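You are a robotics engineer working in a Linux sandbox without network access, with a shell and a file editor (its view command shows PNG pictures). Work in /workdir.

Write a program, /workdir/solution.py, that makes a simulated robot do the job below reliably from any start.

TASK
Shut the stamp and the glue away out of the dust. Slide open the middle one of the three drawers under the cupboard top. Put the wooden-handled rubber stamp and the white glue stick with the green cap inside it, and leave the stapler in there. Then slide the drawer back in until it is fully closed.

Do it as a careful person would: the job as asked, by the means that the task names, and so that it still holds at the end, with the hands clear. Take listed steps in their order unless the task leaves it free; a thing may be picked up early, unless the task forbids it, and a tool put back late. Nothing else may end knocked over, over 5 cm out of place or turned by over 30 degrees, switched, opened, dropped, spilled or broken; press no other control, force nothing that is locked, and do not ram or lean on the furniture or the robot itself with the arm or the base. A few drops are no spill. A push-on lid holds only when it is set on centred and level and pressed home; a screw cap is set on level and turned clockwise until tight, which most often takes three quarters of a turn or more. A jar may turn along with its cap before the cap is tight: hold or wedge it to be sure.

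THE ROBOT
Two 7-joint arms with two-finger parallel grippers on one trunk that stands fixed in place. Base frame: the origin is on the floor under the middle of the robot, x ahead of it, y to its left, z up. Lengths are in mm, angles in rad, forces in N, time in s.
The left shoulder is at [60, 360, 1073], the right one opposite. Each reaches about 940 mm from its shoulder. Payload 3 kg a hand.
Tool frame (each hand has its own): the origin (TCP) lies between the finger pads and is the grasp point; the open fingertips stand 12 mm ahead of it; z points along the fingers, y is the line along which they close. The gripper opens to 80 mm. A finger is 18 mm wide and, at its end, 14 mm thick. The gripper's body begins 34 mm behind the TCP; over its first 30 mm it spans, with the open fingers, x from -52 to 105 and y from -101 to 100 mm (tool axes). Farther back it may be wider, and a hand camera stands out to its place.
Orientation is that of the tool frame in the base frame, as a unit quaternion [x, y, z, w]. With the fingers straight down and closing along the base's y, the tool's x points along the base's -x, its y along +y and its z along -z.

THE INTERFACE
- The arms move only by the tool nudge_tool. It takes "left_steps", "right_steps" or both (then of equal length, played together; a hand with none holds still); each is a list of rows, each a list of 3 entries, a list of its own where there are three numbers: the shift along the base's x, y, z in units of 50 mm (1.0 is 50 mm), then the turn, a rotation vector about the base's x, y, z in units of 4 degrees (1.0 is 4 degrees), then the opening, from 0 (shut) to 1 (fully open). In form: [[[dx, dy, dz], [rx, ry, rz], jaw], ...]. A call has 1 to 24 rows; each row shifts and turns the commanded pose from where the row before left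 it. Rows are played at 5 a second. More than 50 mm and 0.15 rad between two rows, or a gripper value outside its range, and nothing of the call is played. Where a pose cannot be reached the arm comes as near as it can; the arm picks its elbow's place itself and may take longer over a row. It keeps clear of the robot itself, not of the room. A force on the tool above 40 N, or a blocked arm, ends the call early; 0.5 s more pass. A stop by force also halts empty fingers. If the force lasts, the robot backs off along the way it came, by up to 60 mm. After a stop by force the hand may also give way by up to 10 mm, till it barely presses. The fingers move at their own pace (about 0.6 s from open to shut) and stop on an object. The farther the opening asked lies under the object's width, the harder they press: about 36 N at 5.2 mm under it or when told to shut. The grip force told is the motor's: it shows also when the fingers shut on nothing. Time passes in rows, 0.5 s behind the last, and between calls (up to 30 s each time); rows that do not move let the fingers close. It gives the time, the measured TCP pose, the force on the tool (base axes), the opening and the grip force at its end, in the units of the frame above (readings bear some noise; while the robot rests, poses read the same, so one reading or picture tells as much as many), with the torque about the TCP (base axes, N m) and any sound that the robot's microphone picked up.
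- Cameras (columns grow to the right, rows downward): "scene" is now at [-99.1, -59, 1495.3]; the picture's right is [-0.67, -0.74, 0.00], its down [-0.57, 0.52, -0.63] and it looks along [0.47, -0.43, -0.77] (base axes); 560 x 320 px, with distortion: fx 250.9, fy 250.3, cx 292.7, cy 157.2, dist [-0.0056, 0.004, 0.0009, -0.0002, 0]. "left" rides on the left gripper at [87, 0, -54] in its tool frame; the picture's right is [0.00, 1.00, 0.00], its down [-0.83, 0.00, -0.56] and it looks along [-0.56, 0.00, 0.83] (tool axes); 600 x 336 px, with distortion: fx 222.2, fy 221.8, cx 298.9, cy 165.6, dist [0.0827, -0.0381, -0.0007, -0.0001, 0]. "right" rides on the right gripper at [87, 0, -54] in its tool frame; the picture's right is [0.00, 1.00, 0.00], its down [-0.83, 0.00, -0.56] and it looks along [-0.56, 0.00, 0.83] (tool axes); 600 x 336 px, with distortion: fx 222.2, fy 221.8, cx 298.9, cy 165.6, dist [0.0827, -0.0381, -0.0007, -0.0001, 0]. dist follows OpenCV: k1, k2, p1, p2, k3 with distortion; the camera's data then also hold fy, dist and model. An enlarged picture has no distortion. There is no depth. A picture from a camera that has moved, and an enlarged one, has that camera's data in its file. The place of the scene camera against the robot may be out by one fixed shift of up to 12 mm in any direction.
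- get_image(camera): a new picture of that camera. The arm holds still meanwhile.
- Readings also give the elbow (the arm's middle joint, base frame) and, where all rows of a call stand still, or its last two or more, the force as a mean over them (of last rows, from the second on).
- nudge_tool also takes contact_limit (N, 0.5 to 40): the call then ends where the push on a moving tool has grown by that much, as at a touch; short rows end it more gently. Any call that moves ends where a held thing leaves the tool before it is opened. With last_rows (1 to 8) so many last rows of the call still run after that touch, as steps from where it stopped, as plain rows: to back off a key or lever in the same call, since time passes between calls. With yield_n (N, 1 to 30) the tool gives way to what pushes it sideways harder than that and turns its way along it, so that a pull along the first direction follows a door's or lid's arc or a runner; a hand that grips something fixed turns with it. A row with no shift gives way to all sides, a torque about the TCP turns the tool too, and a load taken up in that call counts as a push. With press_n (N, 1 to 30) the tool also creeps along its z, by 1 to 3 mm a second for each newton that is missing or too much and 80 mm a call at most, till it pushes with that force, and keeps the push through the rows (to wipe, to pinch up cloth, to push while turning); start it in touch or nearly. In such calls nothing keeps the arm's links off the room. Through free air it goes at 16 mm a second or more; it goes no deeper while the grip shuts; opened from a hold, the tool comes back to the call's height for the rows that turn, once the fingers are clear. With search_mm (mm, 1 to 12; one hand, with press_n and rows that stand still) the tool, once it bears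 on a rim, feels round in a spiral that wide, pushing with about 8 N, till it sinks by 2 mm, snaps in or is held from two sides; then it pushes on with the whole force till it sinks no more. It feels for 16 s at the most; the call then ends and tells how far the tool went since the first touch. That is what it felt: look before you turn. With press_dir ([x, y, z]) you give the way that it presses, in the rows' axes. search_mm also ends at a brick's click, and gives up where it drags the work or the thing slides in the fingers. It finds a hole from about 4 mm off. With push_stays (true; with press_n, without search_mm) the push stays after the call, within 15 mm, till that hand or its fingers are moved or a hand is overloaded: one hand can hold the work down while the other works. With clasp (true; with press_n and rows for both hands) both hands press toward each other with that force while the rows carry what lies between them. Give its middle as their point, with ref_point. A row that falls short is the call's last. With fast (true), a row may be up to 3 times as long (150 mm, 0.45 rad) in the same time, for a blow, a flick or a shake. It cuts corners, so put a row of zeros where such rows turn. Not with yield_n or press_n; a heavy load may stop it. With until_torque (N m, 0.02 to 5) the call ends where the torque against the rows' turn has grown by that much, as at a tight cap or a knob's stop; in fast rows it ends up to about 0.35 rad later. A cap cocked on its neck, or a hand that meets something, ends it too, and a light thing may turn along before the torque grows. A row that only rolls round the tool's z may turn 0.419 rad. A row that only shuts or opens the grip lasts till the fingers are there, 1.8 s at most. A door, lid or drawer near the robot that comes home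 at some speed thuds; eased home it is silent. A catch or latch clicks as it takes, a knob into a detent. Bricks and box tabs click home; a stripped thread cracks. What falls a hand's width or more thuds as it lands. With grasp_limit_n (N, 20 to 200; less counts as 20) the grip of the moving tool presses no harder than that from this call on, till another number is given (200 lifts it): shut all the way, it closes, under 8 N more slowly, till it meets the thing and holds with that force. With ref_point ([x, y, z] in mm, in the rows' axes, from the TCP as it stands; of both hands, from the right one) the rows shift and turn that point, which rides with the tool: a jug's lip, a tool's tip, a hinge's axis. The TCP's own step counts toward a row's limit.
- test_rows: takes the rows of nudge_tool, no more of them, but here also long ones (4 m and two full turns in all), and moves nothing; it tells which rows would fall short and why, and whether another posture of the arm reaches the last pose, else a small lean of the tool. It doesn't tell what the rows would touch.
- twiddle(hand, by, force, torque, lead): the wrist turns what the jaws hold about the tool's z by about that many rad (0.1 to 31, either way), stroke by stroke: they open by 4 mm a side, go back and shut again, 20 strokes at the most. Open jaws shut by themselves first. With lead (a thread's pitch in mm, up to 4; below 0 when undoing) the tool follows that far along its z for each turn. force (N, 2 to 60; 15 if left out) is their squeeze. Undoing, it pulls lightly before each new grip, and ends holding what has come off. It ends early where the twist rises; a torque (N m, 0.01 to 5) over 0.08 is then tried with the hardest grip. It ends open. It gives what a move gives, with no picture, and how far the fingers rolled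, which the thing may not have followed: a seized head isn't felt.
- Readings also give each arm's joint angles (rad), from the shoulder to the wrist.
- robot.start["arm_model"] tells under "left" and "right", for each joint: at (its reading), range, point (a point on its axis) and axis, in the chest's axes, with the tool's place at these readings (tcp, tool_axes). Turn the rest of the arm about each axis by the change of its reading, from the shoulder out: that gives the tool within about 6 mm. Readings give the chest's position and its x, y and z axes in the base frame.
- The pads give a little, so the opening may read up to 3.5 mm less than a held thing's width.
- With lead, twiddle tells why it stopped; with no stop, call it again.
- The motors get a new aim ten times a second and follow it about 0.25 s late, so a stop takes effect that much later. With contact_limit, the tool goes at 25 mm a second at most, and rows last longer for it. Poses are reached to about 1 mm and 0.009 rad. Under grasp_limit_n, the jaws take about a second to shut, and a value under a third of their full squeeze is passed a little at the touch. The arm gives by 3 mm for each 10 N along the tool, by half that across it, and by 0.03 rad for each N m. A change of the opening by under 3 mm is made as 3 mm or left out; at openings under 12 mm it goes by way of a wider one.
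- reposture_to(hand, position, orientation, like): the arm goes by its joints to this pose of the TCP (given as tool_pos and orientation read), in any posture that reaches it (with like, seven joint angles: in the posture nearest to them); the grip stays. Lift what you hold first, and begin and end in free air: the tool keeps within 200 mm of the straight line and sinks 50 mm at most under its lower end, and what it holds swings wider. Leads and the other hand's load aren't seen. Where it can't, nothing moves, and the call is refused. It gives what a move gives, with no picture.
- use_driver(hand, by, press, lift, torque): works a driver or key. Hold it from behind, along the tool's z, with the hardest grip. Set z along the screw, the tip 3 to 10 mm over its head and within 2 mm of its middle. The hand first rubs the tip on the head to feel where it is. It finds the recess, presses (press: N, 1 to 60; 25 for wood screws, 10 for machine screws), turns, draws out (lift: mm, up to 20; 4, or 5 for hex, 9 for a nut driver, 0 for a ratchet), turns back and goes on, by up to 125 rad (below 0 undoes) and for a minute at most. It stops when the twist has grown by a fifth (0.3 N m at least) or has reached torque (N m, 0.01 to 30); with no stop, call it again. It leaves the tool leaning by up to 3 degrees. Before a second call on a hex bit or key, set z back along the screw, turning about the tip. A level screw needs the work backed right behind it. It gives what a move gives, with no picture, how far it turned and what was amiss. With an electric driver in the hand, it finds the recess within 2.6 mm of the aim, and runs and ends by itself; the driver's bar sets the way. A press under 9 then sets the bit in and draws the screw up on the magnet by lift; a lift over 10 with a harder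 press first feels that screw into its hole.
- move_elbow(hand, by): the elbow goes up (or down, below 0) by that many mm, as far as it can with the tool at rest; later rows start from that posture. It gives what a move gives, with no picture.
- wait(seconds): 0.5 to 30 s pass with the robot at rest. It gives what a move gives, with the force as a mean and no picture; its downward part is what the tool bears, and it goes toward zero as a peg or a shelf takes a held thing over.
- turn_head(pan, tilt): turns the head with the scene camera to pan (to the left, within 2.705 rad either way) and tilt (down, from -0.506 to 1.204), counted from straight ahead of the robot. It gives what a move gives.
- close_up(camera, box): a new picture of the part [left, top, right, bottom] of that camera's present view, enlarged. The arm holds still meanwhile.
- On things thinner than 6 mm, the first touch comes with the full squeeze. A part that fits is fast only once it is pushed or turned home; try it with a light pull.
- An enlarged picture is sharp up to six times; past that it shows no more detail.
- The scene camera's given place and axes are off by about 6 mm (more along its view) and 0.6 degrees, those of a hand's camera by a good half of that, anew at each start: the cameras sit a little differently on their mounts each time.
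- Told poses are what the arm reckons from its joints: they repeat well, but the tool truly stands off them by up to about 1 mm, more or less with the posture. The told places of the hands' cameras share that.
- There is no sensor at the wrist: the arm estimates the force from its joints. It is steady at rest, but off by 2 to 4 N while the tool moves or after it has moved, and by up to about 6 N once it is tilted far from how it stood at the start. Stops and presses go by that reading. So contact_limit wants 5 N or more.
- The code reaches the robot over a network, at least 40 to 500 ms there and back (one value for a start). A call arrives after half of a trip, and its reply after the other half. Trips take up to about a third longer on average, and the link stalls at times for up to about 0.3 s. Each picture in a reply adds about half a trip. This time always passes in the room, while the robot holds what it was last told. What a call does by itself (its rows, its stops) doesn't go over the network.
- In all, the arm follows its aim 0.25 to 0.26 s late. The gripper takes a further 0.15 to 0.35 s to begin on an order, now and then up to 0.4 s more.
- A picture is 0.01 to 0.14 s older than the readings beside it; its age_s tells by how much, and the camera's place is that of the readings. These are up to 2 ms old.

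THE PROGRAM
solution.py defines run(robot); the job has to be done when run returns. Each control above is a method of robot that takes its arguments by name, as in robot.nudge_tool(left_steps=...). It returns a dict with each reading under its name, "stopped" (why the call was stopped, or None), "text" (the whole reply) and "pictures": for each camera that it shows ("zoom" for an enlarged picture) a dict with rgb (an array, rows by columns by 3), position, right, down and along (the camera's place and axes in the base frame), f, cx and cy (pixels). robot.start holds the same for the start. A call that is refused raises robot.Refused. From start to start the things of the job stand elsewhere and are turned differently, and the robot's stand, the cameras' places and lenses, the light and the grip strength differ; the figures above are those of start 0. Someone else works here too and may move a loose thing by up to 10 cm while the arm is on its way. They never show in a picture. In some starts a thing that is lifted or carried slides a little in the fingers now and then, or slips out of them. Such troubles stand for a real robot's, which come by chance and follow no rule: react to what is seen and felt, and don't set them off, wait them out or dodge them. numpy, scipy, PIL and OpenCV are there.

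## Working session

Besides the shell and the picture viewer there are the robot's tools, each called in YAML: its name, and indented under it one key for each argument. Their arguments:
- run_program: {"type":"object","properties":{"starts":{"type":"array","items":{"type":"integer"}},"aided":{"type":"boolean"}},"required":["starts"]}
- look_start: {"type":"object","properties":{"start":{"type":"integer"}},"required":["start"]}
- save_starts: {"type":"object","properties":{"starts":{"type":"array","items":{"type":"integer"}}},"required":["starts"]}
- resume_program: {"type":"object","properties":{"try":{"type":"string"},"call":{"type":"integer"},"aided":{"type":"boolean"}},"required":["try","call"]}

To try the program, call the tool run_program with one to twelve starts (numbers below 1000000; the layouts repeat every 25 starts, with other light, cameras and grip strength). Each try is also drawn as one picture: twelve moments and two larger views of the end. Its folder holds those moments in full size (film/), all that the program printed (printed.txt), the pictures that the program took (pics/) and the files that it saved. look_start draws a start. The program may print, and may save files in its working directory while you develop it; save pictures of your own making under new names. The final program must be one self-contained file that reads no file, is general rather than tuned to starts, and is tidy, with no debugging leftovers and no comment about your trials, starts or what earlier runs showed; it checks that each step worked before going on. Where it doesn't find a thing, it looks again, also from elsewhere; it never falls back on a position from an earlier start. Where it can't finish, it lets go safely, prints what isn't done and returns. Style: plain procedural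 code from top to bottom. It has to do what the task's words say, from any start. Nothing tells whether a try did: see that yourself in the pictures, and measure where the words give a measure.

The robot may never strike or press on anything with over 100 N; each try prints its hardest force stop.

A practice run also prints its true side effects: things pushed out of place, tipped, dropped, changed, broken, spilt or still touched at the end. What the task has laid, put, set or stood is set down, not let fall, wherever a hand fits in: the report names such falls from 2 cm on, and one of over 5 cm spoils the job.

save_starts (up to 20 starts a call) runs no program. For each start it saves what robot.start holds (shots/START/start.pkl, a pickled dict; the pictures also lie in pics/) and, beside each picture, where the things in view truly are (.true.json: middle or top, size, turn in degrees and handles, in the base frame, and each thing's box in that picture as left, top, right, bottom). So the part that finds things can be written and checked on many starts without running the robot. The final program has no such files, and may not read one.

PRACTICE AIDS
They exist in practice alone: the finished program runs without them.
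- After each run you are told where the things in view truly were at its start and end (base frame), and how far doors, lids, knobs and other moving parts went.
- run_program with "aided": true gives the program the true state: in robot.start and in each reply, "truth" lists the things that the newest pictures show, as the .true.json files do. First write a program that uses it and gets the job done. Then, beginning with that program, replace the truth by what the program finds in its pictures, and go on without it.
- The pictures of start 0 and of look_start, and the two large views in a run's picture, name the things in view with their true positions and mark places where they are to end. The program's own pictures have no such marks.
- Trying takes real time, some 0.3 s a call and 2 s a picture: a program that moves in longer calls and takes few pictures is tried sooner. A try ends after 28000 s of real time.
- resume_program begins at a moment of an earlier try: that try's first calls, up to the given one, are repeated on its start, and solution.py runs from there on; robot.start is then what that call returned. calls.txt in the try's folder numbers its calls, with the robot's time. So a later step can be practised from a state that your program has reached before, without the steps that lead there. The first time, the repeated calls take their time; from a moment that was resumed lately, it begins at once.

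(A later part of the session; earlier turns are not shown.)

```bash
cd /workdir && ls && cat build.sh && wc -l src/*.py && cat src/10_model.py src/20_motion.py
```

```text
__pycache__
build.sh
dev
pics
runs
shots
solution.py
src
start0
cd /workdir; cat src/10_model.py src/20_motion.py src/30_see.py src/35_look.py src/40_plan.py "$@" > solution.py; python3 -m py_compile solution.py
  281 src/10_model.py
   99 src/20_motion.py
  249 src/30_see.py
  117 src/35_look.py
  452 src/40_plan.py
 1198 total
"""Open the middle drawer, put the rubber stamp and the glue stick into it, and shut it.

Lengths are in mm. A tool pose is (x, y, z, yaw, roll, tilt) with the angles in degrees: all zero
is fingers down, closing along y; tilt leans the hand about the line along which the fingers close.
A thing's place is (x, y, z of the middle of its foot, yaw, lean); lean is 0 standing and 90 lying.
"""
import cv2
import numpy as np
from scipy import ndimage
from scipy.spatial.transform import Rotation

# The cupboard. x and y count from the middle of the shut middle drawer's handle, z from the floor.
HANDLE_Z = 705
HANDLE_HALF = 48
DRAWER_PITCH = 231
TOP_Z = 800
SCALE_Z = 818
TOP_X = (26, 458)
TOP_HALF = 364
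PANEL_X = (32, 50)
PANEL_Z = 771
WALL_Z = 747
INSIDE_X = 60
INSIDE_HALF = 99
FLOOR_Z = 649
OPEN_BY = 278
TURNING_POINT = (90, 30)

# The two things: their width between the fingers, and the height at which they are gripped.
THINGS = ("stamp", "glue")
WIDTH = {"stamp": 30, "glue": 24}
GRIP_Z = {"stamp": 58, "glue": 76}

# The right arm (the left one is its mirror image): link lengths, joint ranges, resting postures.
LINKS = [(0, 0, 0), (0, 0, -1), (0, 316, 1), (82.5, 0, 1), (-82.5, 384, -1), (0, 0, 1), (88, 0, 1)]
JOINT_SIGN = np.array([1, 1, 1, -1, 1, -1, 1])
JOINT_ZERO = np.array([0, 0, 0, 0, 0, np.pi, np.pi / 4])
JOINT_LOW = np.array([-2.862, -1.728, -1.8, 0.55, -2.862, -0.576, -3.648])
JOINT_HIGH = np.array([2.862, 1.728, 1.8, 3.037, 2.862, 3.124, 2.077])
SHOULDER = np.array([60, -360, 1073])
MIRROR = {"right": np.array([1, 1, 1, 1, 1, 1]), "left": np.array([1, -1, 1, -1, -1, 1])}
HOME = {"right": np.array([440.0, -220, 1060, 0, 0, 0]), "left": np.array([420.0, 140, 1060, 0, 0, 0])}
HOME_JOINTS = [0.25, -0.43, 0.1, 2.54, 0.05, 1.03, 0.3]
PARK = {"right": np.array([380.0, -400, 1260, 0, 0, 0]), "left": np.array([340.0, 400, 1150, 0, 0, 0])}
FINGERS_DOWN = np.diag([-1.0, 1.0, -1.0])

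# Balls that cover an arm: link (7 is the tool frame), centre in that link's frame, radius.
BALLS = np.array(
    [(0, 0, 0, -170, 65), (0, 0, -20, -90, 65), (0, 0, -55, 0, 70), (1, 0, 0, 55, 70),
     (1, 0, -90, 10, 70), (1, 0, -170, 0, 68), (2, 10, 5, -80, 68), (2, 82, 45, 0, 70),
     (3, 0, 0, 45, 70), (3, -75, 80, 5, 68), (4, 0, 0, -230, 66), (4, 0, 25, -180, 62),
     (4, 0, 65, -125, 48), (4, 0, 83, -65, 48), (4, 0, 80, 0, 58), (4, 0, 30, 0, 58),
     (5, 0, 0, 0, 58), (5, 45, 15, 5, 58), (5, 88, 35, 0, 55), (5, 88, -10, 0, 54),
     (6, 0, 0, 70, 50), (6, 50, 50, 80, 32)]
    + [(7, 0, y, -49, 16) for y in range(-88, 89, 11)]
    + [(7, 0, y, -72, 23) for y in range(-80, 81, 20)]
    + [(7, 0, y, -92, 28) for y in range(-75, 76, 30)]
    + [(7, -41, 0, -55, 17), (7, -41, 0, -76, 17), (7, 92, 0, -66, 23), (7, 58, 0, -78, 14)], float)
BALL_LINK = BALLS[:, 0].astype(int)
NEAR = 60.0
MIN_GAP = 4.0


class GiveUp(Exception):
    """The job cannot be carried on."""


# ---------------------------------------------------------------- arm model and clearance

def tool_axes(poses):
    """The tool's axes, as columns, for an array of poses."""
    poses = np.asarray(poses, float)
    angles = poses[..., 3:].reshape(-1, 3) * [1, 1, -1]
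    axes = Rotation.from_euler("ZXY", angles, degrees=True).as_matrix() @ FINGERS_DOWN
    return axes.reshape(poses.shape[:-1] + (3, 3))


def shifted(poses, x=0.0, y=0.0, z=0.0, back=0.0):
    """The poses moved along the base's axes, and drawn back along the fingers."""
    poses = np.array(poses, float)
    poses[..., :3] += np.array([x, y, z]) - back * tool_axes(poses)[..., 2]
    return poses


def link_frames(joints):
    """The frames of the right arm's seven links and of its tool, for an array of postures."""
    angles = joints * JOINT_SIGN + JOINT_ZERO
    frame = np.eye(4)
    frame[:3, 3] = SHOULDER
    frames = []
    for i, (offset, length, twist) in enumerate(LINKS):
        bend = np.array([[1, 0, 0, offset], [0, twist == 0, -twist, -length * twist],
                         [0, twist, twist == 0, length * (twist == 0)], [0, 0, 0, 1]], float)
        spin = np.zeros(angles.shape[:-1] + (4, 4))
        spin[..., 0, 0] = spin[..., 1, 1] = np.cos(angles[..., i])
        spin[..., 1, 0] = np.sin(angles[..., i])
        spin[..., 0, 1] = -spin[..., 1, 0]
        spin[..., 2, 2] = spin[..., 3, 3] = 1
        frame = frame @ bend @ spin
        frames.append(frame)
    s = np.sqrt(0.5)
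    frames.append(frame @ np.array([[-s, -s, 0, 0], [s, -s, 0, 0], [0, 0, 1, 207], [0, 0, 0, 1]]))
    return np.stack(frames, -3)


def steps_between(start, end, mm, degrees):
    """Poses on the straight way from start to end (without start), at most so far apart."""
    change = end - start
    count = max(np.linalg.norm(change[..., :3], axis=-1).max() / mm,
                np.linalg.norm(change[..., 3:], axis=-1).max() / degrees, 1)
    count = int(np.ceil(count - 1e-6))
    return [start + change * (i + 1) / count for i in range(count)]


def follow(hand, joints, poses):
    """Foresee the arm's postures along rows of poses: it takes the least joint motion.

    Returns the postures, and for each whether it is reached smoothly and off the joints' ends.
    """
    postures, reached = [], []
    for pose in poses:
        pose = pose * MIRROR[hand]
        axes, before = tool_axes(pose), joints
        for _ in range(4):
            frames = link_frames(joints)
            tool = frames[:, 7]
            turn = 0.5 * np.cross(tool[:, :3, :3], axes, axis=1).sum(2)
            error = np.hstack([(pose[:, :3] - tool[:, :3, 3]) / 1000, turn])
            hinges = frames[:, :7, :3, 2] * JOINT_SIGN[:, None]
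            levers = (tool[:, None, :3, 3] - frames[:, :7, :3, 3]) / 1000
            jacobian = np.concatenate([np.cross(hinges, levers), hinges], 2)
            square = jacobian.transpose(0, 2, 1) @ jacobian + 1e-5 * np.eye(6)
            joints = joints + np.clip((jacobian @ np.linalg.solve(square, error[..., None]))[..., 0], -0.5, 0.5)
        room = np.minimum(joints - JOINT_LOW, JOINT_HIGH - joints).min(1)
        room_before = np.minimum(before - JOINT_LOW, JOINT_HIGH - before).min(1)
        postures.append(joints)
        reached.append((np.abs(error).max(1) < 0.0015) & (np.abs(joints - before).max(1) < 0.45)
                       & ((room > 0.15) | (room > room_before - 0.01)))
    return np.stack(postures, 1), np.stack(reached, 1)


def arm_balls(hand, postures):
    """Where the arm's balls are, in the base frame."""
    frames = link_frames(postures)[..., BALL_LINK, :3, :]
    centres = np.einsum("...ij,...j->...i", frames[..., :3], BALLS[:, 1:4]) + frames[..., 3]
    return centres * MIRROR[hand][:3]


def box(x, y, z):
    """A solid from three ranges: centre, half sizes, yaw and the radius added round its outline."""
    spans = np.array([x, y, z], float)
    return np.r_[spans.mean(1), np.abs(spans[:, 1] - spans[:, 0]) / 2, 0, 0]


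def post(x, y, z, radius):
    """An upright cylinder as a solid."""
    return np.array([x, y, np.mean(z), 0, 0, (z[1] - z[0]) / 2, 0, radius], float)


def gaps(centres, radii, solids):
    """The least gap between balls (the last axis but one) and the solids, NEAR at the most."""
    points = centres.reshape(-1, 3).astype(np.float32)
    radii = np.broadcast_to(radii, centres.shape[:-1]).ravel()
    least = np.full(len(points), NEAR, np.float32)
    for solid in solids:
        reach = np.hypot(solid[3], solid[4]) + solid[7] if solid[6] else solid[3] + solid[7]
        close = np.flatnonzero((np.abs(points[:, 2] - solid[2]) < solid[5] + radii + NEAR)
                               & (np.abs(points[:, 0] - solid[0]) < reach + radii + NEAR))
        x, y, z = (points[close] - solid[:3]).T
        c, s = np.cos(np.radians(solid[6])), np.sin(np.radians(solid[6]))
        across = np.hypot(np.maximum(np.abs(c * x + s * y) - solid[3], 0),
                          np.maximum(np.abs(c * y - s * x) - solid[4], 0)) - solid[7]
        gap = np.hypot(np.maximum(across, 0), np.maximum(np.abs(z) - solid[5], 0)) - radii[close]
        least[close] = np.minimum(least[close], gap)
    return least.reshape(centres.shape[:-1]).min(-1)


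def finger_balls(opening):
    """Balls (x, y, z, radius) that cover both fingers, in the tool frame."""
    return np.array([(0, side * (opening / 2 + out), z, radius) for side in (-1, 1)
                     for out, z, radius in ((7, 4, 9), (8, -6, 9), (14, -18, 10), (18, -28, 10))], float)


def surroundings(job):
    """The walls round the cupboard with what hangs on them, the desk beside it, and the lamp."""
    solids = np.array([
        box((478, 900), (-2000, 2000), (0, 3000)),
        box((-2000, 900), (-900, -428), (0, 3000)),
        box((-1200, 80), (-500, -385), (985, 1025)),
        box((-270, 480), (410, 2000), (0, 800)),
        box((435, 480), (-45, 35), (840, 1030)),
        post(345, -255, (TOP_Z, 830), 88),
        box((330, 405), (-275, -235), (830, 1100)),
        box((170, 400), (-275, -235), (1070, 1240)),
        post(130, -255, (1100, 1190), 82),
        post(155, -255, (1190, 1258), 50)])
    solids[:, :2] += job["handle"]
    return list(solids)


def furniture(job):
    """The cupboard's top, its body and outer handles, and its surroundings."""
    solids = np.array([
        box(TOP_X, (-TOP_HALF, TOP_HALF), (778, TOP_Z)),
        box((PANEL_X[0], TOP_X[1]), (-350, 350), (0, 778)),
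        box((-5, 32), (-290, -172), (699, 711)),
        box((-5, 32), (172, 290), (699, 711))])
    solids[:, :2] += job["handle"]
    return list(solids) + surroundings(job)


def drawer_solids(job, pulled):
    """The middle drawer's front, and its walls, when it is pulled out so far."""
    solids = np.array([
        box(PANEL_X, (-116, 116), (635, PANEL_Z)),
        box((PANEL_X[1], INSIDE_X), (-113, 113), (635, WALL_Z)),
        box((INSIDE_X, 410), (INSIDE_HALF, 113), (635, WALL_Z)),
        box((INSIDE_X, 410), (-113, -INSIDE_HALF), (635, WALL_Z))])
    solids[:, :2] += job["handle"] - [pulled, 0]
    return list(solids)


SHAPE = {"glue": np.array([(0, 0, z, 13) for z in range(12, 86, 12)], float),
         "stamp": np.array([(x, y, 9, 10) for x in (-23, 0, 23) for y in (-8, 8)]
                           + [(0, 0, 38, 11), (0, 0, 62, 16)], float)}


def thing_balls(name, place):
    """Balls (x, y, z, radius) that cover a thing at a place."""
    centres = Rotation.from_euler("ZX", place[3:], degrees=True).apply(SHAPE[name][:, :3]) + place[:3]
    return np.c_[centres, SHAPE[name][:, 3]]


def thing_solids(job, without=None):
    """The stamp and the glue, where they were last seen, as solids."""
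    return [post(x, y, (z - r, z + r), r) for name, place in job["place"].items() if name != without
            for x, y, z, r in thing_balls(name, place)]


def all_solids(job, without=None):
    """Everything in the room that the arms have to keep clear of."""
    solids = furniture(job) + drawer_solids(job, job["pulled"]) + job["clutter"] + thing_solids(job, without)
    if job["stapler"] is not None:
        solids.append(job["stapler"] - np.eye(8)[0] * job["pulled"])
    return solids


def robot_solids(job, hand):
    """What of the robot itself an arm has to keep clear of: platform, mast, feet, the other arm."""
    other = "left" if hand == "right" else "right"
    solids = [box((-190, 163), (-497, 497), (0, 740)), post(-150, 0, (740, 1650), 70),
              box((-75, 135), (-440, -245), (740, 870)), box((-75, 135), (245, 440), (740, 870))]
    centres = arm_balls(other, np.array(job["state"][other + "_joint angles"]))
    keep = (BALL_LINK < 7) | (BALLS[:, 4] > 22)
    return solids + [post(x, y, (z - r, z + r), r + 15) for (x, y, z), r in zip(centres[keep], BALLS[keep, 4])]


def foresee(job, hand, ways, solids, opening, joints=None, load=None):
    """Try ways (way, waypoint, pose) on the model, starting in the present or the given postures.

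    load holds for each way the balls of a carried thing in the tool frame. Returns the least gap
    at each step of each way (below zero from where the way fails), and the postures at the ends.
    """
    ways = np.asarray(ways, float)
    if joints is None:
        joints = np.tile(job["state"][hand + "_joint angles"], (len(ways), 1))
    poses = [pose for i in range(ways.shape[1] - 1) for pose in steps_between(ways[:, i], ways[:, i + 1], 20, 7)]
    postures, reached = follow(hand, joints, poses)
    poses = np.stack(poses, 1)
    centres = arm_balls(hand, postures)
    moving, lower, outer = BALL_LINK > 1, BALL_LINK <= 1, BALLS[:, 4] * (BALL_LINK > 4) > 22
    gap = gaps(centres[:, :, moving], BALLS[moving, 4], solids + robot_solids(job, hand))
    spans = np.linalg.norm(centres[:, :, lower, None] - centres[:, :, None, outer], axis=-1)
    gap = np.minimum(gap, (spans - BALLS[lower, 4, None] - BALLS[outer, 4]).min((2, 3)))
    riding = np.tile(finger_balls(opening), (len(ways), 1, 1))
    if load is not None:
        riding = np.concatenate([riding, load], 1)
    centres = poses[:, :, None, :3] + riding[:, None, :, :3] @ tool_axes(poses).swapaxes(-1, -2)
    gap = np.minimum(gap, gaps(centres, riding[:, None, :, 3], solids))
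    return np.where(np.logical_and.accumulate(reached, 1), gap, -NEAR), postures[:, -1]


# ---------------------------------------------------------------- moving the arms

def take_reading(job, reply):
    """Keep the readings of a reply."""
    job["state"] = reply
    return reply


def measured_pose(job, hand, near):
    """The hand's pose as read, with its angles in the turn nearest to those of the pose near."""
    axes = Rotation.from_quat(job["state"][hand + "_orientation"]).as_matrix() @ FINGERS_DOWN
    angles = Rotation.from_matrix(axes).as_euler("ZXY", degrees=True) * [1, 1, -1]
    return np.r_[job["state"][hand + "_tool_pos"], near[3:] + (angles - near[3:] + 180) % 360 - 180]


def drive(job, hand, way, opening, mm=36, degrees=6, **limits):
    """Move through the waypoints, so many mm and degrees a row. True if nothing stopped the hand."""
    poses = [job["pose"][hand]]
    for target in way:
        poses += steps_between(poses[-1], np.asarray(target, float), mm, degrees)
    poses = np.array(poses)
    axes = tool_axes(poses)
    turns = Rotation.from_matrix(axes[1:] @ axes[:-1].swapaxes(1, 2)).as_rotvec(degrees=True)
    rows = [[(shift / 50).tolist(), (turn / 4).tolist(), opening / 80]
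            for shift, turn in zip(np.diff(poses[:, :3], axis=0), turns)]
    for first in range(0, len(rows), 24):
        reply = take_reading(job, job["robot"].nudge_tool(**{hand + "_steps": rows[first:first + 24]}, **limits))
        job["pose"][hand] = poses[min(first + 24, len(rows))]
        if reply["stopped"] or miss(job, hand) > 15:
            job["pose"][hand] = measured_pose(job, hand, poses[min(first + 12, len(rows))])
            return False
    return True


def miss(job, hand):
    """How far the hand stands from its commanded pose; a degree counts as a mm."""
    return np.linalg.norm(measured_pose(job, hand, job["pose"][hand]) - job["pose"][hand])


def go(job, hand, way, opening, **pace):
    """A move through free air, which has to succeed."""
    arrived = drive(job, hand, way, opening, **pace)
    if arrived and miss(job, hand) > 3.5:
        job["pose"][hand] = measured_pose(job, hand, job["pose"][hand])
        arrived = drive(job, hand, way[-1:], opening, **pace) and miss(job, hand) < 7
    if not arrived:
        raise GiveUp(f"the {hand} hand did not get where it was sent ({job['state']['stopped']})")


def set_fingers(job, hand, opening, **limits):
    """Open or shut the fingers with the hand at rest, and return the opening that they read."""
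    rows = [[[0, 0, 0], [0, 0, 0], opening / 80]] * 4
    reply = take_reading(job, job["robot"].nudge_tool(**{hand + "_steps": rows}, **limits))
    if reply["stopped"]:
        job["pose"][hand] = measured_pose(job, hand, job["pose"][hand])
    return reply[hand + "_opening"]


def from_here(job, hand, *waypoints):
    """Ways that begin at the hand's present pose; each waypoint is one pose, or one for each way."""
    return np.stack(np.broadcast_arrays(*map(np.atleast_2d, (job["pose"][hand],) + waypoints)), 1)


def travel(job, hand, goal):
    """Go to a pose in free air, straight or by a detour. False, without moving, if no way is clear."""
    here = job["pose"][hand]
    if np.abs(goal - here).max() < 1:
        return True
    halfway, home = (here + goal) / 2, np.r_[HOME[hand][:3], (here[3:] + goal[3:]) / 2]
    raised = [np.r_[pose[:2], max(pose[2], 1010), pose[3:]] for pose in (here, goal)]
    turning = [np.r_[job["handle"] + TURNING_POINT, 1000, pose[3:]] for pose in (here, goal)]
    ways = from_here(job, hand, [halfway, raised[0], shifted(here, back=60), shifted(here, z=40), turning[0]],
                     [halfway, raised[1], home, home, turning[1]], goal)
    gap, _ = foresee(job, hand, ways, all_solids(job), 80)
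    spare = np.where(gap.min(1) > -NEAR, (gap - np.minimum(gap[:, :1], 0)).min(1), -NEAR)
    if spare.max() < 0:
        return False
    score = np.where(spare < 0, -np.inf, np.minimum(spare, 20) + gap.mean(1) / 20 - np.arange(len(ways)))
    go(job, hand, ways[score.argmax(), 1:], 80)
    return True


def settle_at_home(job):
    """Go by the joints to the right arm's home posture, with the elbow up."""
    take_reading(job, job["robot"].reposture_to(
        hand="right", position=HOME["right"][:3].tolist(), orientation=[0, 1, 0, 0], like=HOME_JOINTS))
    job["pose"]["right"] = HOME["right"]
    if miss(job, "right") > 7:
        job["pose"]["right"] = measured_pose(job, "right", HOME["right"])
        raise GiveUp("the right arm did not get to its home posture")


def go_home(job):
    """Bring the right arm home; all its ways are planned from there."""
    if not travel(job, "right", HOME["right"]):
        here = job["pose"]["right"]
        drive(job, "right", [np.r_[here[:2], max(here[2], 1000), here[3:]]], 80)
    settle_at_home(job)
```

```bash
cd /workdir && cat src/40_plan.py
```

```text
# ---------------------------------------------------------------- sliding the drawer

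def way_to_handle(job):
    """Waypoints from the right hand's home to the handle, which it takes from the front left and a little above."""
    grip = np.r_[job["handle"] - [job["pulled"], 0], HANDLE_Z, 90, -65, -30]
    before = shifted(grip, back=30)
    aside = shifted(before, x=-5, y=120, z=70)
    above = np.r_[max(grip[0] - 40, 520), grip[1] + 140, 1000, 90, 0, -30]
    return [above, aside, before, grip]


def handle_reach(job):
    """How far the right hand can draw the drawer out before its wrist comes near the robot's platform."""
    way = way_to_handle(job)
    _, joints = foresee(job, "right", from_here(job, "right", *way), furniture(job), 30)
    gap, _ = foresee(job, "right", [[way[-1], shifted(way[-1], x=-280)]], furniture(job), 30, joints)
    return min(job["pulled"] + 20 * (np.minimum.accumulate(gap[0]) > 8).sum(), OPEN_BY)


def slide(job, hand, pulled):
    """Slide the held drawer gently till it is out so far. True if nothing stopped it."""
    start = job["pose"][hand]
    stroke = job["pulled"] - pulled
    count = int(abs(stroke) / 7) + 4
    eased = (1 - np.cos(np.linspace(0, np.pi, count + 1)[1:])) / 2
    done = drive(job, hand, [shifted(start, x=stroke * part) for part in eased], 0)
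    job["pulled"] -= job["pose"][hand][0] - start[0]
    return done


def slide_by_handle(job, pulled):
    """Take the handle with the right hand, slide the drawer till it is out so far, and let go."""
    go_home(job)
    way = way_to_handle(job)
    gap, _ = foresee(job, "right", from_here(job, "right", *way), furniture(job), 30)
    if gap.min() < 0:
        raise GiveUp("the right hand cannot reach the handle")
    go(job, "right", way[:-1], 30)
    drive(job, "right", way[-1:], 30, mm=6, contact_limit=12)
    if 6 < set_fingers(job, "right", 0) < 14:
        if pulled > 0:
            slide(job, "right", pulled)
        elif slide(job, "right", min(job["pulled"], 8)):
            drive(job, "right", [shifted(job["pose"]["right"], x=20)], 0, mm=0.5, contact_limit=10)
            job["pulled"] = max(job["handle"][0] - job["state"]["right_tool_pos"][0], 0)
    set_fingers(job, "right", 30)
    above, aside, _, _ = way_to_handle(job)
    go(job, "right", [shifted(job["pose"]["right"], back=30)], 30, mm=12)
    go(job, "right", [aside, above, HOME["right"]], 30)


def slide_by_front(job, pulled):
    """Pinch the drawer's front from above with the left hand, slide it so far out, and let go."""
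    go_home(job)
    if not (travel(job, "right", PARK["right"]) and travel(job, "left", HOME["left"])):
        raise GiveUp("the hands cannot change places")
    x = job["handle"][0] - job["pulled"] + np.mean(PANEL_X)
    grips = np.array([(x, job["handle"][1] + y, PANEL_Z + z, yaw, 0, -tilt * np.sign(yaw))
                      for z in (-5, 0) for y in (0, 50) for tilt in (0, 12) for yaw in (-90, 90)])
    ends = shifted(grips, x=job["pulled"] - pulled)
    ways = from_here(job, "left", shifted(grips, z=170), grips, ends, shifted(ends, z=170), HOME["left"])
    gap, _ = foresee(job, "left", ways, furniture(job) + job["clutter"] + thing_solids(job), 50)
    best = (np.minimum(gap.min(1), 10) - 0.3 * np.arange(len(grips))).argmax()
    if gap[best].min() < 2:
        raise GiveUp("the left hand cannot reach the drawer's front")
    go(job, "left", [ways[best, 1], shifted(grips[best], z=35)], 50)
    drive(job, "left", [grips[best]], 50, mm=6, contact_limit=10)
    if 13 < set_fingers(job, "left", 0) < 23:
        slide(job, "left", pulled)
    set_fingers(job, "left", 50)
    go(job, "left", [shifted(job["pose"]["left"], z=170), HOME["left"]], 50)
    go(job, "left", [PARK["left"]], 80)


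def open_drawer(job):
    """Draw the drawer out by its handle, and where the right hand runs out of room go on with the left."""
    go_home(job)
    job["handover"] = handle_reach(job)
    for _ in range(4):
        if job["pulled"] < job["handover"] - 10:
            slide_by_handle(job, job["handover"])
        elif job["pulled"] < OPEN_BY - 20:
            slide_by_front(job, OPEN_BY)
    if job["pulled"] < OPEN_BY - 60:
        raise GiveUp("the drawer did not slide open")
    look_in_drawer(job, [])


def shut_drawer(job):
    """Slide the drawer home. True if its handle is then seen in line with the other two."""
    for _ in range(5):
        if job["pulled"] > job["handover"] + 10:
            slide_by_front(job, job["handover"])
        else:
            slide_by_handle(job, 0)
            if job["pulled"] < 30 and measure_drawer(job) and job["pulled"] < 1.8:
                return True
    return False


# ---------------------------------------------------------------- planning a pick and a place

LOOK_BACK = 95
LAST_LOOK = 40
WIDE = 76
CARRY_Z = TOP_Z + 105
LYING_GRIP_Z = 18
WRIST_BALLS = [(0, 0, -137, 50), (0, 0, -207, 54)]
STANDING_TILTS = [0, 10, -10, 20, -20, 30, -30, 38, -38, 45, -45, -53, -60]

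# Where a lying thing can be gripped, in its own frame: across, along, and the hand's yaw against it.
LYING_GRIPS = {"glue": [(0, along, 90) for along in (76, 54, 32, 10, 88)],
               "stamp": [(0, 58, 90), (-21, 9, 0), (21, 9, 0)]}


def grip_point(name, place):
    """The point of a thing that the fingers take as a rule."""
    return place[:3] + turned(np.array([[0, 0, GRIP_Z[name]]]), place[None])[0, 0]


def standing_grasps(name, place):
    """Grasps of a standing thing, as (pose, skew, cost)."""
    return grid(*grip_point(name, place)[:, None], np.arange(-90, 241, 15), [0], STANDING_TILTS, [0], [0])


def lying_grasps(name, place, square):
    """Grasps of a lying thing, as (pose, skew, cost). The shutting fingers turn the thing by the skew.

    Square grasps, from which it can be stood up, close straight across its grip point and lean to its top.
    """
    grips, skews, rolls = LYING_GRIPS[name], np.arange(-45, 46, 15), [0, -8, 8]
    if square:
        grips, skews, rolls = grips[:1], [0], [0]
    which, half, skew, roll, tilt = grid(range(len(grips)), range(-3, 3), skews, rolls, np.arange(-48, 41, 8)).T
    across, along, yaw = np.array(grips, float)[which.astype(int)].T
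    points = place[:3] + turned(np.c_[across, 0 * along, along], place[None])[0]
    knob = (which == 0) & (name == "stamp")
    cost = np.abs(skew) * np.where(knob, 0.15, 0.5) + 3 * np.abs(roll) + 2 * np.minimum(which, 1) + 0.1 * np.abs(tilt)
    height = place[2] - WIDTH[name] / 2 + LYING_GRIP_Z + 0.5 * np.abs(roll)
    grasps = np.c_[points[:, :2], height, place[3] % 180 + yaw + 180 * half + skew, roll, tilt, skew * ~knob, cost]
    toward_top = tilt * np.sin(np.radians(place[3] - grasps[:, 3])) <= 0
    return grasps[(np.abs(grasps[:, 3] - 70) < 190) & (toward_top | (not square))]


def hand_gaps(poses, opening, solids):
    """The least gap between the right hand alone and the solids; below zero at a pose too far off for the arm."""
    balls, axes = np.vstack([BALLS[BALL_LINK == 7, 1:], WRIST_BALLS, finger_balls(opening)]), tool_axes(poses)
    gap = gaps(poses[:, None, :3] + balls[:, :3] @ axes.swapaxes(1, 2), balls[:, 3], solids)
    x, y, z = np.einsum("nij,ni->jn", axes, poses[:, :3] - SHOULDER)
    return np.where(np.hypot(np.hypot(x, y) - 88, z - 207) < 718, gap, -NEAR)


def approach(job, poses, opening, solids):
    """Foresee the right hand closing in on each of the poses: the least gaps, and the postures at the end."""
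    near = shifted(poses, back=LAST_LOOK)
    ways = from_here(job, "right", shifted(poses, back=LOOK_BACK, z=40), shifted(poses, back=LOOK_BACK), near)
    outer, joints = foresee(job, "right", ways, solids, WIDE)
    inner, joints = foresee(job, "right", np.stack([near, poses], 1), solids, opening, joints)
    return np.minimum(outer.min(1), inner.min(1)), joints


def reachable(job, name, grasps, opening):
    """The best of the grasps that the right hand can get to, as (pose, skew, cost, posture)."""
    least = 0.5 if job["place"][name][4] else MIN_GAP
    own = [post(x, y, (z - r, z + r), r) for x, y, z, r in thing_balls(name, job["place"][name])]
    solids, good = all_solids(job, name), np.zeros((0, 15))
    grasps = grasps[hand_gaps(grasps[:, :6], opening, own) > 3.5]
    if len(grasps):
        grasps = grasps[hand_gaps(grasps[:, :6], opening, solids) > least]
    for failed in job["failed"]:
        grasps[:, 7] += 150 * (np.linalg.norm(grasps[:, :6] - failed, axis=1) < 20)
    grasps = grasps[np.argsort(grasps[:, 7])]
    for first in range(0, len(grasps), 300):
        part = grasps[first:first + 300]
        gap, joints = approach(job, part[:, :6], opening, solids)
        good = np.vstack([good, np.c_[part[:, :7], part[:, 7] - 0.5 * np.minimum(gap, 25), joints][gap > least]])
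        if len(good) > 30:
            break
    return good


def drawer_spots(job):
    """Where in the open drawer a thing might be stood, as (x, y, z, the hand's yaw, cost)."""
    return grid(job["handle"][0] - job["pulled"] + np.array([110, 145, 165, 177, 190, 210, 245]),
                job["handle"][1] + np.array([-58, 58]), [FLOOR_Z], [-105, -90, -75, 0, 75, 90, 105, 180, 255], [0])


def free_points(job, name):
    """Points on the cupboard, and a cost for each: low where there is room and the right arm reaches with ease."""
    points = grid(job["handle"][0] + np.arange(58, 310, 20), job["handle"][1] + np.arange(-180, 220, 20), [TOP_Z])
    room = gaps(points[:, None] + [0, 0, 12], 0, surroundings(job) + job["clutter"] + thing_solids(job, name))
    cost = (0.5 * np.maximum(np.linalg.norm(points[:, :2] - SHOULDER[:2], axis=1), 770)
            + 0.1 * np.linalg.norm(points[:, :2] - job["place"][name][:2], axis=1) - room)
    cost += np.maximum(job["handle"][0] + 105 - points[:, 0], 0) + 3 * np.maximum(45 - room, 0)
    cost -= gaps(points[:, None] + [0, 0, 350], 0, surroundings(job))
    return points[room > 28], cost[room > 28]


def resting_spots(job, name):
    """Where on the cupboard a thing can be stood to be gripped anew, as (x, y, z, the hand's yaw, cost)."""
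    points, cost = free_points(job, name)
    return np.vstack([np.c_[points, np.full(len(points), yaw), cost] for yaw in range(-90, 241, 30)])


def laying_spots(job, name):
    """Where a lying thing's grip point can be put, as (x, y, z, the thing's yaw, cost).

    The cheap spots are those at which the hand can then grip it square.
    """
    points, cost = free_points(job, name)
    solids = surroundings(job) + job["clutter"] + thing_solids(job, name)
    which, yaw = grid(range(len(points)), range(0, 360, 20)).T
    spots = np.c_[points[which.astype(int)], yaw, cost[which.astype(int)]]
    places = np.c_[spots[:, :2], spots[:, 2] + WIDTH[name] / 2, yaw, np.full(len(spots), 90)]
    balls = places[:, None, :3] + turned(SHAPE[name][:, :3] - [0, 0, GRIP_Z[name]], places)
    roomy = gaps(balls, SHAPE[name][:, 3], solids) > 18
    spots = spots[roomy & (balls[..., 0].min(1) > job["handle"][0] + TOP_X[0] + 15)]
    poses = np.insert(spots[:, :4], [4, 4], [0, 12], axis=1) + [0, 0, LYING_GRIP_Z, 0, 0, 0]
    poses[:, 3] = (spots[:, 3] + 200) % 360 - 110
    good = (np.abs(poses[:, 3] - 25) < 100) & (hand_gaps(poses, WIDE, solids) > 15)
    if good.any():
        good[good] = approach(job, poses[good], WIDE, solids)[0] > 12
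    spots[good, 4] -= 200
    ranked = spots[np.argsort(spots[:, 4])]
    return np.vstack([ranked[ranked[:, 3] == yaw][:30:2] for yaw in range(0, 360, 20)])


def goal_poses(name, place, grasps, spots, upright):
    """For pairs of a grasp and a spot, the hand's pose that stands the thing there, or lays it there."""
    if upright:
        goals = np.c_[spots[:, :2], spots[:, 2] + GRIP_Z[name], spots[:, 3], grasps[:, 4:6]]
        goals[:, 5] += place[4] * np.sin(np.radians(place[3] - grasps[:, 3]))
        return goals
    turn = spots[:, 3] - place[3]
    offsets = np.c_[grasps[:, :2] - grip_point(name, place)[:2], grasps[:, 2] - place[2] + WIDTH[name] / 2]
    points = spots[:, :3] + Rotation.from_euler("Z", turn[:, None], degrees=True).apply(offsets)
    return np.c_[points, (grasps[:, 3] - grasps[:, 6] + turn + 110) % 360 - 110, grasps[:, 4:6]]


def thinned(order, count):
    """At most so many of a ranked list: all of the first ones, and ever fewer of the later ones."""
    if len(order) <= count:
        return order
    steps = np.arange(count)
    return order[steps + ((len(order) - count) * (steps / count) ** 3).astype(int)]


def plan_carry(job, name, grasps, spots, least, upright=True):
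    """The best way from one of the grasps to one of the spots that keeps the least gap all along, or None.

    It goes up, across and down; if need be by way of a point in the open where the hand turns.
    """
    if not len(grasps) or not len(spots):
        return None
    place, solids, opening = job["place"][name], all_solids(job, name), WIDTH[name] + 18
    which, where = np.divmod(thinned(np.argsort(grasps[:, 7, None] + spots[:, 4], axis=None), 20000), len(spots))
    grasps, spots = grasps[which], spots[where]
    goals = goal_poses(name, place, grasps, spots, upright)
    cost = spots[:, 4] + grasps[:, 7] + 0.35 * np.abs(goals[:, 5]) + 0.02 * np.abs(goals[:, 3] - grasps[:, 3])
    height = CARRY_Z + (GRIP_Z[name] if upright else LYING_GRIP_Z)
    balls = thing_balls(name, place)
    aligned = grasps[:, :6] - np.outer(grasps[:, 6], np.eye(6)[3])
    load = np.concatenate([(balls[:, :3] - aligned[:, None, :3]) @ tool_axes(aligned),
                           np.broadcast_to(balls[:, 3:], (len(grasps), len(balls), 1))], 2)
    landed = goals[:, None, :3] + load[..., :3] @ tool_axes(goals).swapaxes(1, 2)
    fit = np.minimum(hand_gaps(goals, opening, solids), gaps(landed + [0, 0, 18], balls[:, 3], solids))
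    order = np.argsort(cost - 1.5 * np.minimum(fit, 16))
    order = thinned(order[fit[order] > least], 1200)
    for first in range(0, len(order), 150):
        pick = order[first:first + 150]
        start, goal = grasps[pick, :6], goals[pick]
        up, over, before, after = start.copy(), goal.copy(), start.copy(), goal.copy()
        up[:, 2] = over[:, 2] = height
        before[:, :3] = after[:, :3] = np.r_[job["handle"] + TURNING_POINT, height]
        rising, joints = foresee(job, "right", np.stack([start, up], 1), solids, opening, grasps[pick, 8:])
        for middle in ([up, over], [up, before, after, over]):
            ways = np.stack(middle + [shifted(goal, z=18)], 1)
            gap, _ = foresee(job, "right", ways, solids, opening, joints, load[pick])
            gap = np.where(rising.min(1) > 0.5, np.minimum(gap.min(1), fit[pick]), -NEAR)
            if gap.max() > least:
                best = np.where(gap > least, cost[pick] - 1.5 * np.minimum(gap, 16), np.inf).argmin()
                return np.vstack([start[best], ways[best, :-1], goal[best]])
    return None


def plan_move(job, name):
    """A way, with the fingers' opening for it, that takes a thing into the drawer or else a step toward that.

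    A thing that stands too far off is first stood nearer. One that lies is first stood up, and
    where the hand has no room for that, first laid down where it has.
    """
    place, narrow = job["place"][name], WIDTH[name] + 22
    if place[4]:
        stages = [(lying_grasps(name, place, True), (WIDE, narrow), [(resting_spots(job, name), 2)]),
                  (lying_grasps(name, place, False), (narrow + 14, WIDE, narrow), [(laying_spots(job, name), 0.5, False)])]
    else:
        goals = [(drawer_spots(job), 7), (resting_spots(job, name), MIN_GAP), (drawer_spots(job), 3)]
        if job["rests"][name] > 1:
            goals.insert(1, goals.pop())
        stages = [(standing_grasps(name, place), (WIDE, narrow), goals)]
    for grasps, openings, goals in stages:
        for opening in openings:
            good = reachable(job, name, grasps, opening)
            for goal in goals:
                way = plan_carry(job, name, good, *goal)
                if way is not None:
                    return way, opening
    return None


# ---------------------------------------------------------------- picking and placing

def holds(job):
    """Whether the right hand's shut fingers have something between them."""
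    return 8 < job["state"]["right_opening"] < 40


def pick_up(job, name, grasp, opening):
    """Close in on a thing, looking twice on the way, and grip it. If that fails, withdraw and return False."""
    planned = job["place"][name]
    trusted = np.linalg.norm(planned[:3] - job["doubted"]) < 4
    outside = [shifted(grasp, back=LOOK_BACK, z=40), shifted(grasp, back=LOOK_BACK)]
    go(job, "right", outside, WIDE)
    for back, width in ((LAST_LOOK, WIDE), (0, opening)):
        if not (still_there(job, name) or trusted):
            break
        if width < WIDE:
            set_fingers(job, "right", width)
        aim = shifted(grasp, *(grip_point(name, job["place"][name]) - grip_point(name, planned)), back=back)
        if not drive(job, "right", [aim], width, mm=10, contact_limit=12):
            job["failed"].append(grasp)
            break
    else:
        if abs(set_fingers(job, "right", 0) - WIDTH[name]) < 4 or planned[4] and holds(job):
            return True
        job["failed"].append(grasp)
        set_fingers(job, "right", width)
    job["doubted"] = planned[:3]
    go(job, "right", outside[::-1], width, mm=20)
    return False


def set_down(job, goal):
    """Lower the held thing till it bears on something. True if that is about the height of the goal."""
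    if not drive(job, "right", [shifted(goal, z=35)], 0, mm=16):
        return False
    for _ in range(3):
        height = job["pose"]["right"][2]
        drive(job, "right", [shifted(goal, z=-8)], 0, mm=2, contact_limit=6)
        now = job["pose"]["right"][2]
        if not holds(job) or now < goal[2] + 4 or now > height - 3:
            break
    return holds(job) and now < goal[2] + 26


def rise(job, height, opening):
    """Go straight up to a height. True if nothing stopped the hand."""
    here = job["pose"]["right"]
    return drive(job, "right", [np.r_[here[:2], max(here[2], height), here[3:]]], opening, mm=16)


def move_thing(job, name, way, opening):
    """Take a thing along a planned way. If it cannot be set down at the end, it goes back where it was."""
    grasp, *aloft, goal = way
    if not pick_up(job, name, grasp, opening):
        return
    start, height, job["carrying"] = job["pose"]["right"], aloft[0][2], True
    placed = (rise(job, height, 0) and holds(job) and drive(job, "right", aloft[1:], 0, mm=24) and holds(job)
              and set_down(job, goal))
    if not placed and holds(job):
        back = aloft[-2:0:-1] + [np.r_[start[:2], height, start[3:]]]
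        if not (rise(job, height, 0) and drive(job, "right", back, 0, mm=24) and set_down(job, start)) and holds(job):
            raise GiveUp(f"the {name} could not be set down")
        job["failed"].append(grasp)
    opening = job["state"]["right_opening"] + 18 if holds(job) else 0
    set_fingers(job, "right", opening)
    job["carrying"] = False
    if not rise(job, height, opening):
        raise GiveUp("the right hand could not withdraw")
    job["rests"][name] += goal[2] > TOP_Z and not job["place"][name][4]
    del job["place"][name]
    if job["pose"]["right"][0] < job["handle"][0] + TOP_X[0]:
        look_in_drawer(job, [name])


def in_drawer(job, name):
    """Whether a thing was last seen in the drawer."""
    return name in job["place"] and job["place"][name][2] < WALL_Z


def fill_drawer(job):
    """Look, plan and move, over and over, till both things are in the drawer or nothing more can be done."""
    for _ in range(14):
        waiting = [name for name in THINGS if not in_drawer(job, name)]
        if not waiting:
            return
        survey(job, waiting)
        missing = [name for name in waiting if name not in job["place"]]
        if missing:
            look_in_drawer(job, missing)
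        go_home(job)
        for name in sorted(set(waiting) - set(missing), key=lambda name: job["place"][name][0]):
            plan = plan_move(job, name)
            if plan is not None:
                move_thing(job, name, *plan)
                break
        else:
            return


def let_go(job):
    """After a failure: set down what is carried, open the fingers that hold something, and draw them back."""
    if job["carrying"] and holds(job):
        here = job["pose"]["right"]
        drive(job, "right", [np.r_[here[:2], FLOOR_Z + 40, here[3:]]], 0, mm=4, contact_limit=7)
    for hand in ("right", "left"):
        opening = job["state"][hand + "_opening"]
        if opening < 60:
            set_fingers(job, hand, opening + 18)
            drive(job, hand, [shifted(job["pose"][hand], back=35)], opening + 18, mm=8, contact_limit=12)


def run(robot):
    """Do the job, and print what of it is not done."""
    job = {"robot": robot, "state": robot.start, "pose": {}, "pulled": 0, "stapler": None, "clutter": [],
           "place": {}, "carrying": False, "doubted": np.zeros(3), "failed": [], "rests": dict.fromkeys(THINGS, 0)}
    for hand in ("left", "right"):
        job["pose"][hand] = measured_pose(job, hand, np.zeros(6))
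    shut = False
    try:
        go(job, "left", [PARK["left"]], 80)
        go(job, "right", [HOME["right"]], 80)
        settle_at_home(job)
        find_drawers(job)
        job["clutter"] = [box(*top_spans(job), (TOP_Z, TOP_Z + 100))]
        open_drawer(job)
        fill_drawer(job)
        shut = shut_drawer(job)
        go_home(job)
    except (GiveUp, robot.Refused) as trouble:
        print("Stopped:", trouble)
        try:
            let_go(job)
        except robot.Refused as refusal:
            print("The hands could not be freed:", refusal)
    for name in THINGS:
        if not in_drawer(job, name):
            print(f"Not done: the {name} was not seen in the drawer.")
    if not shut:
        print("Not done: the drawer was not seen fully closed.")
```

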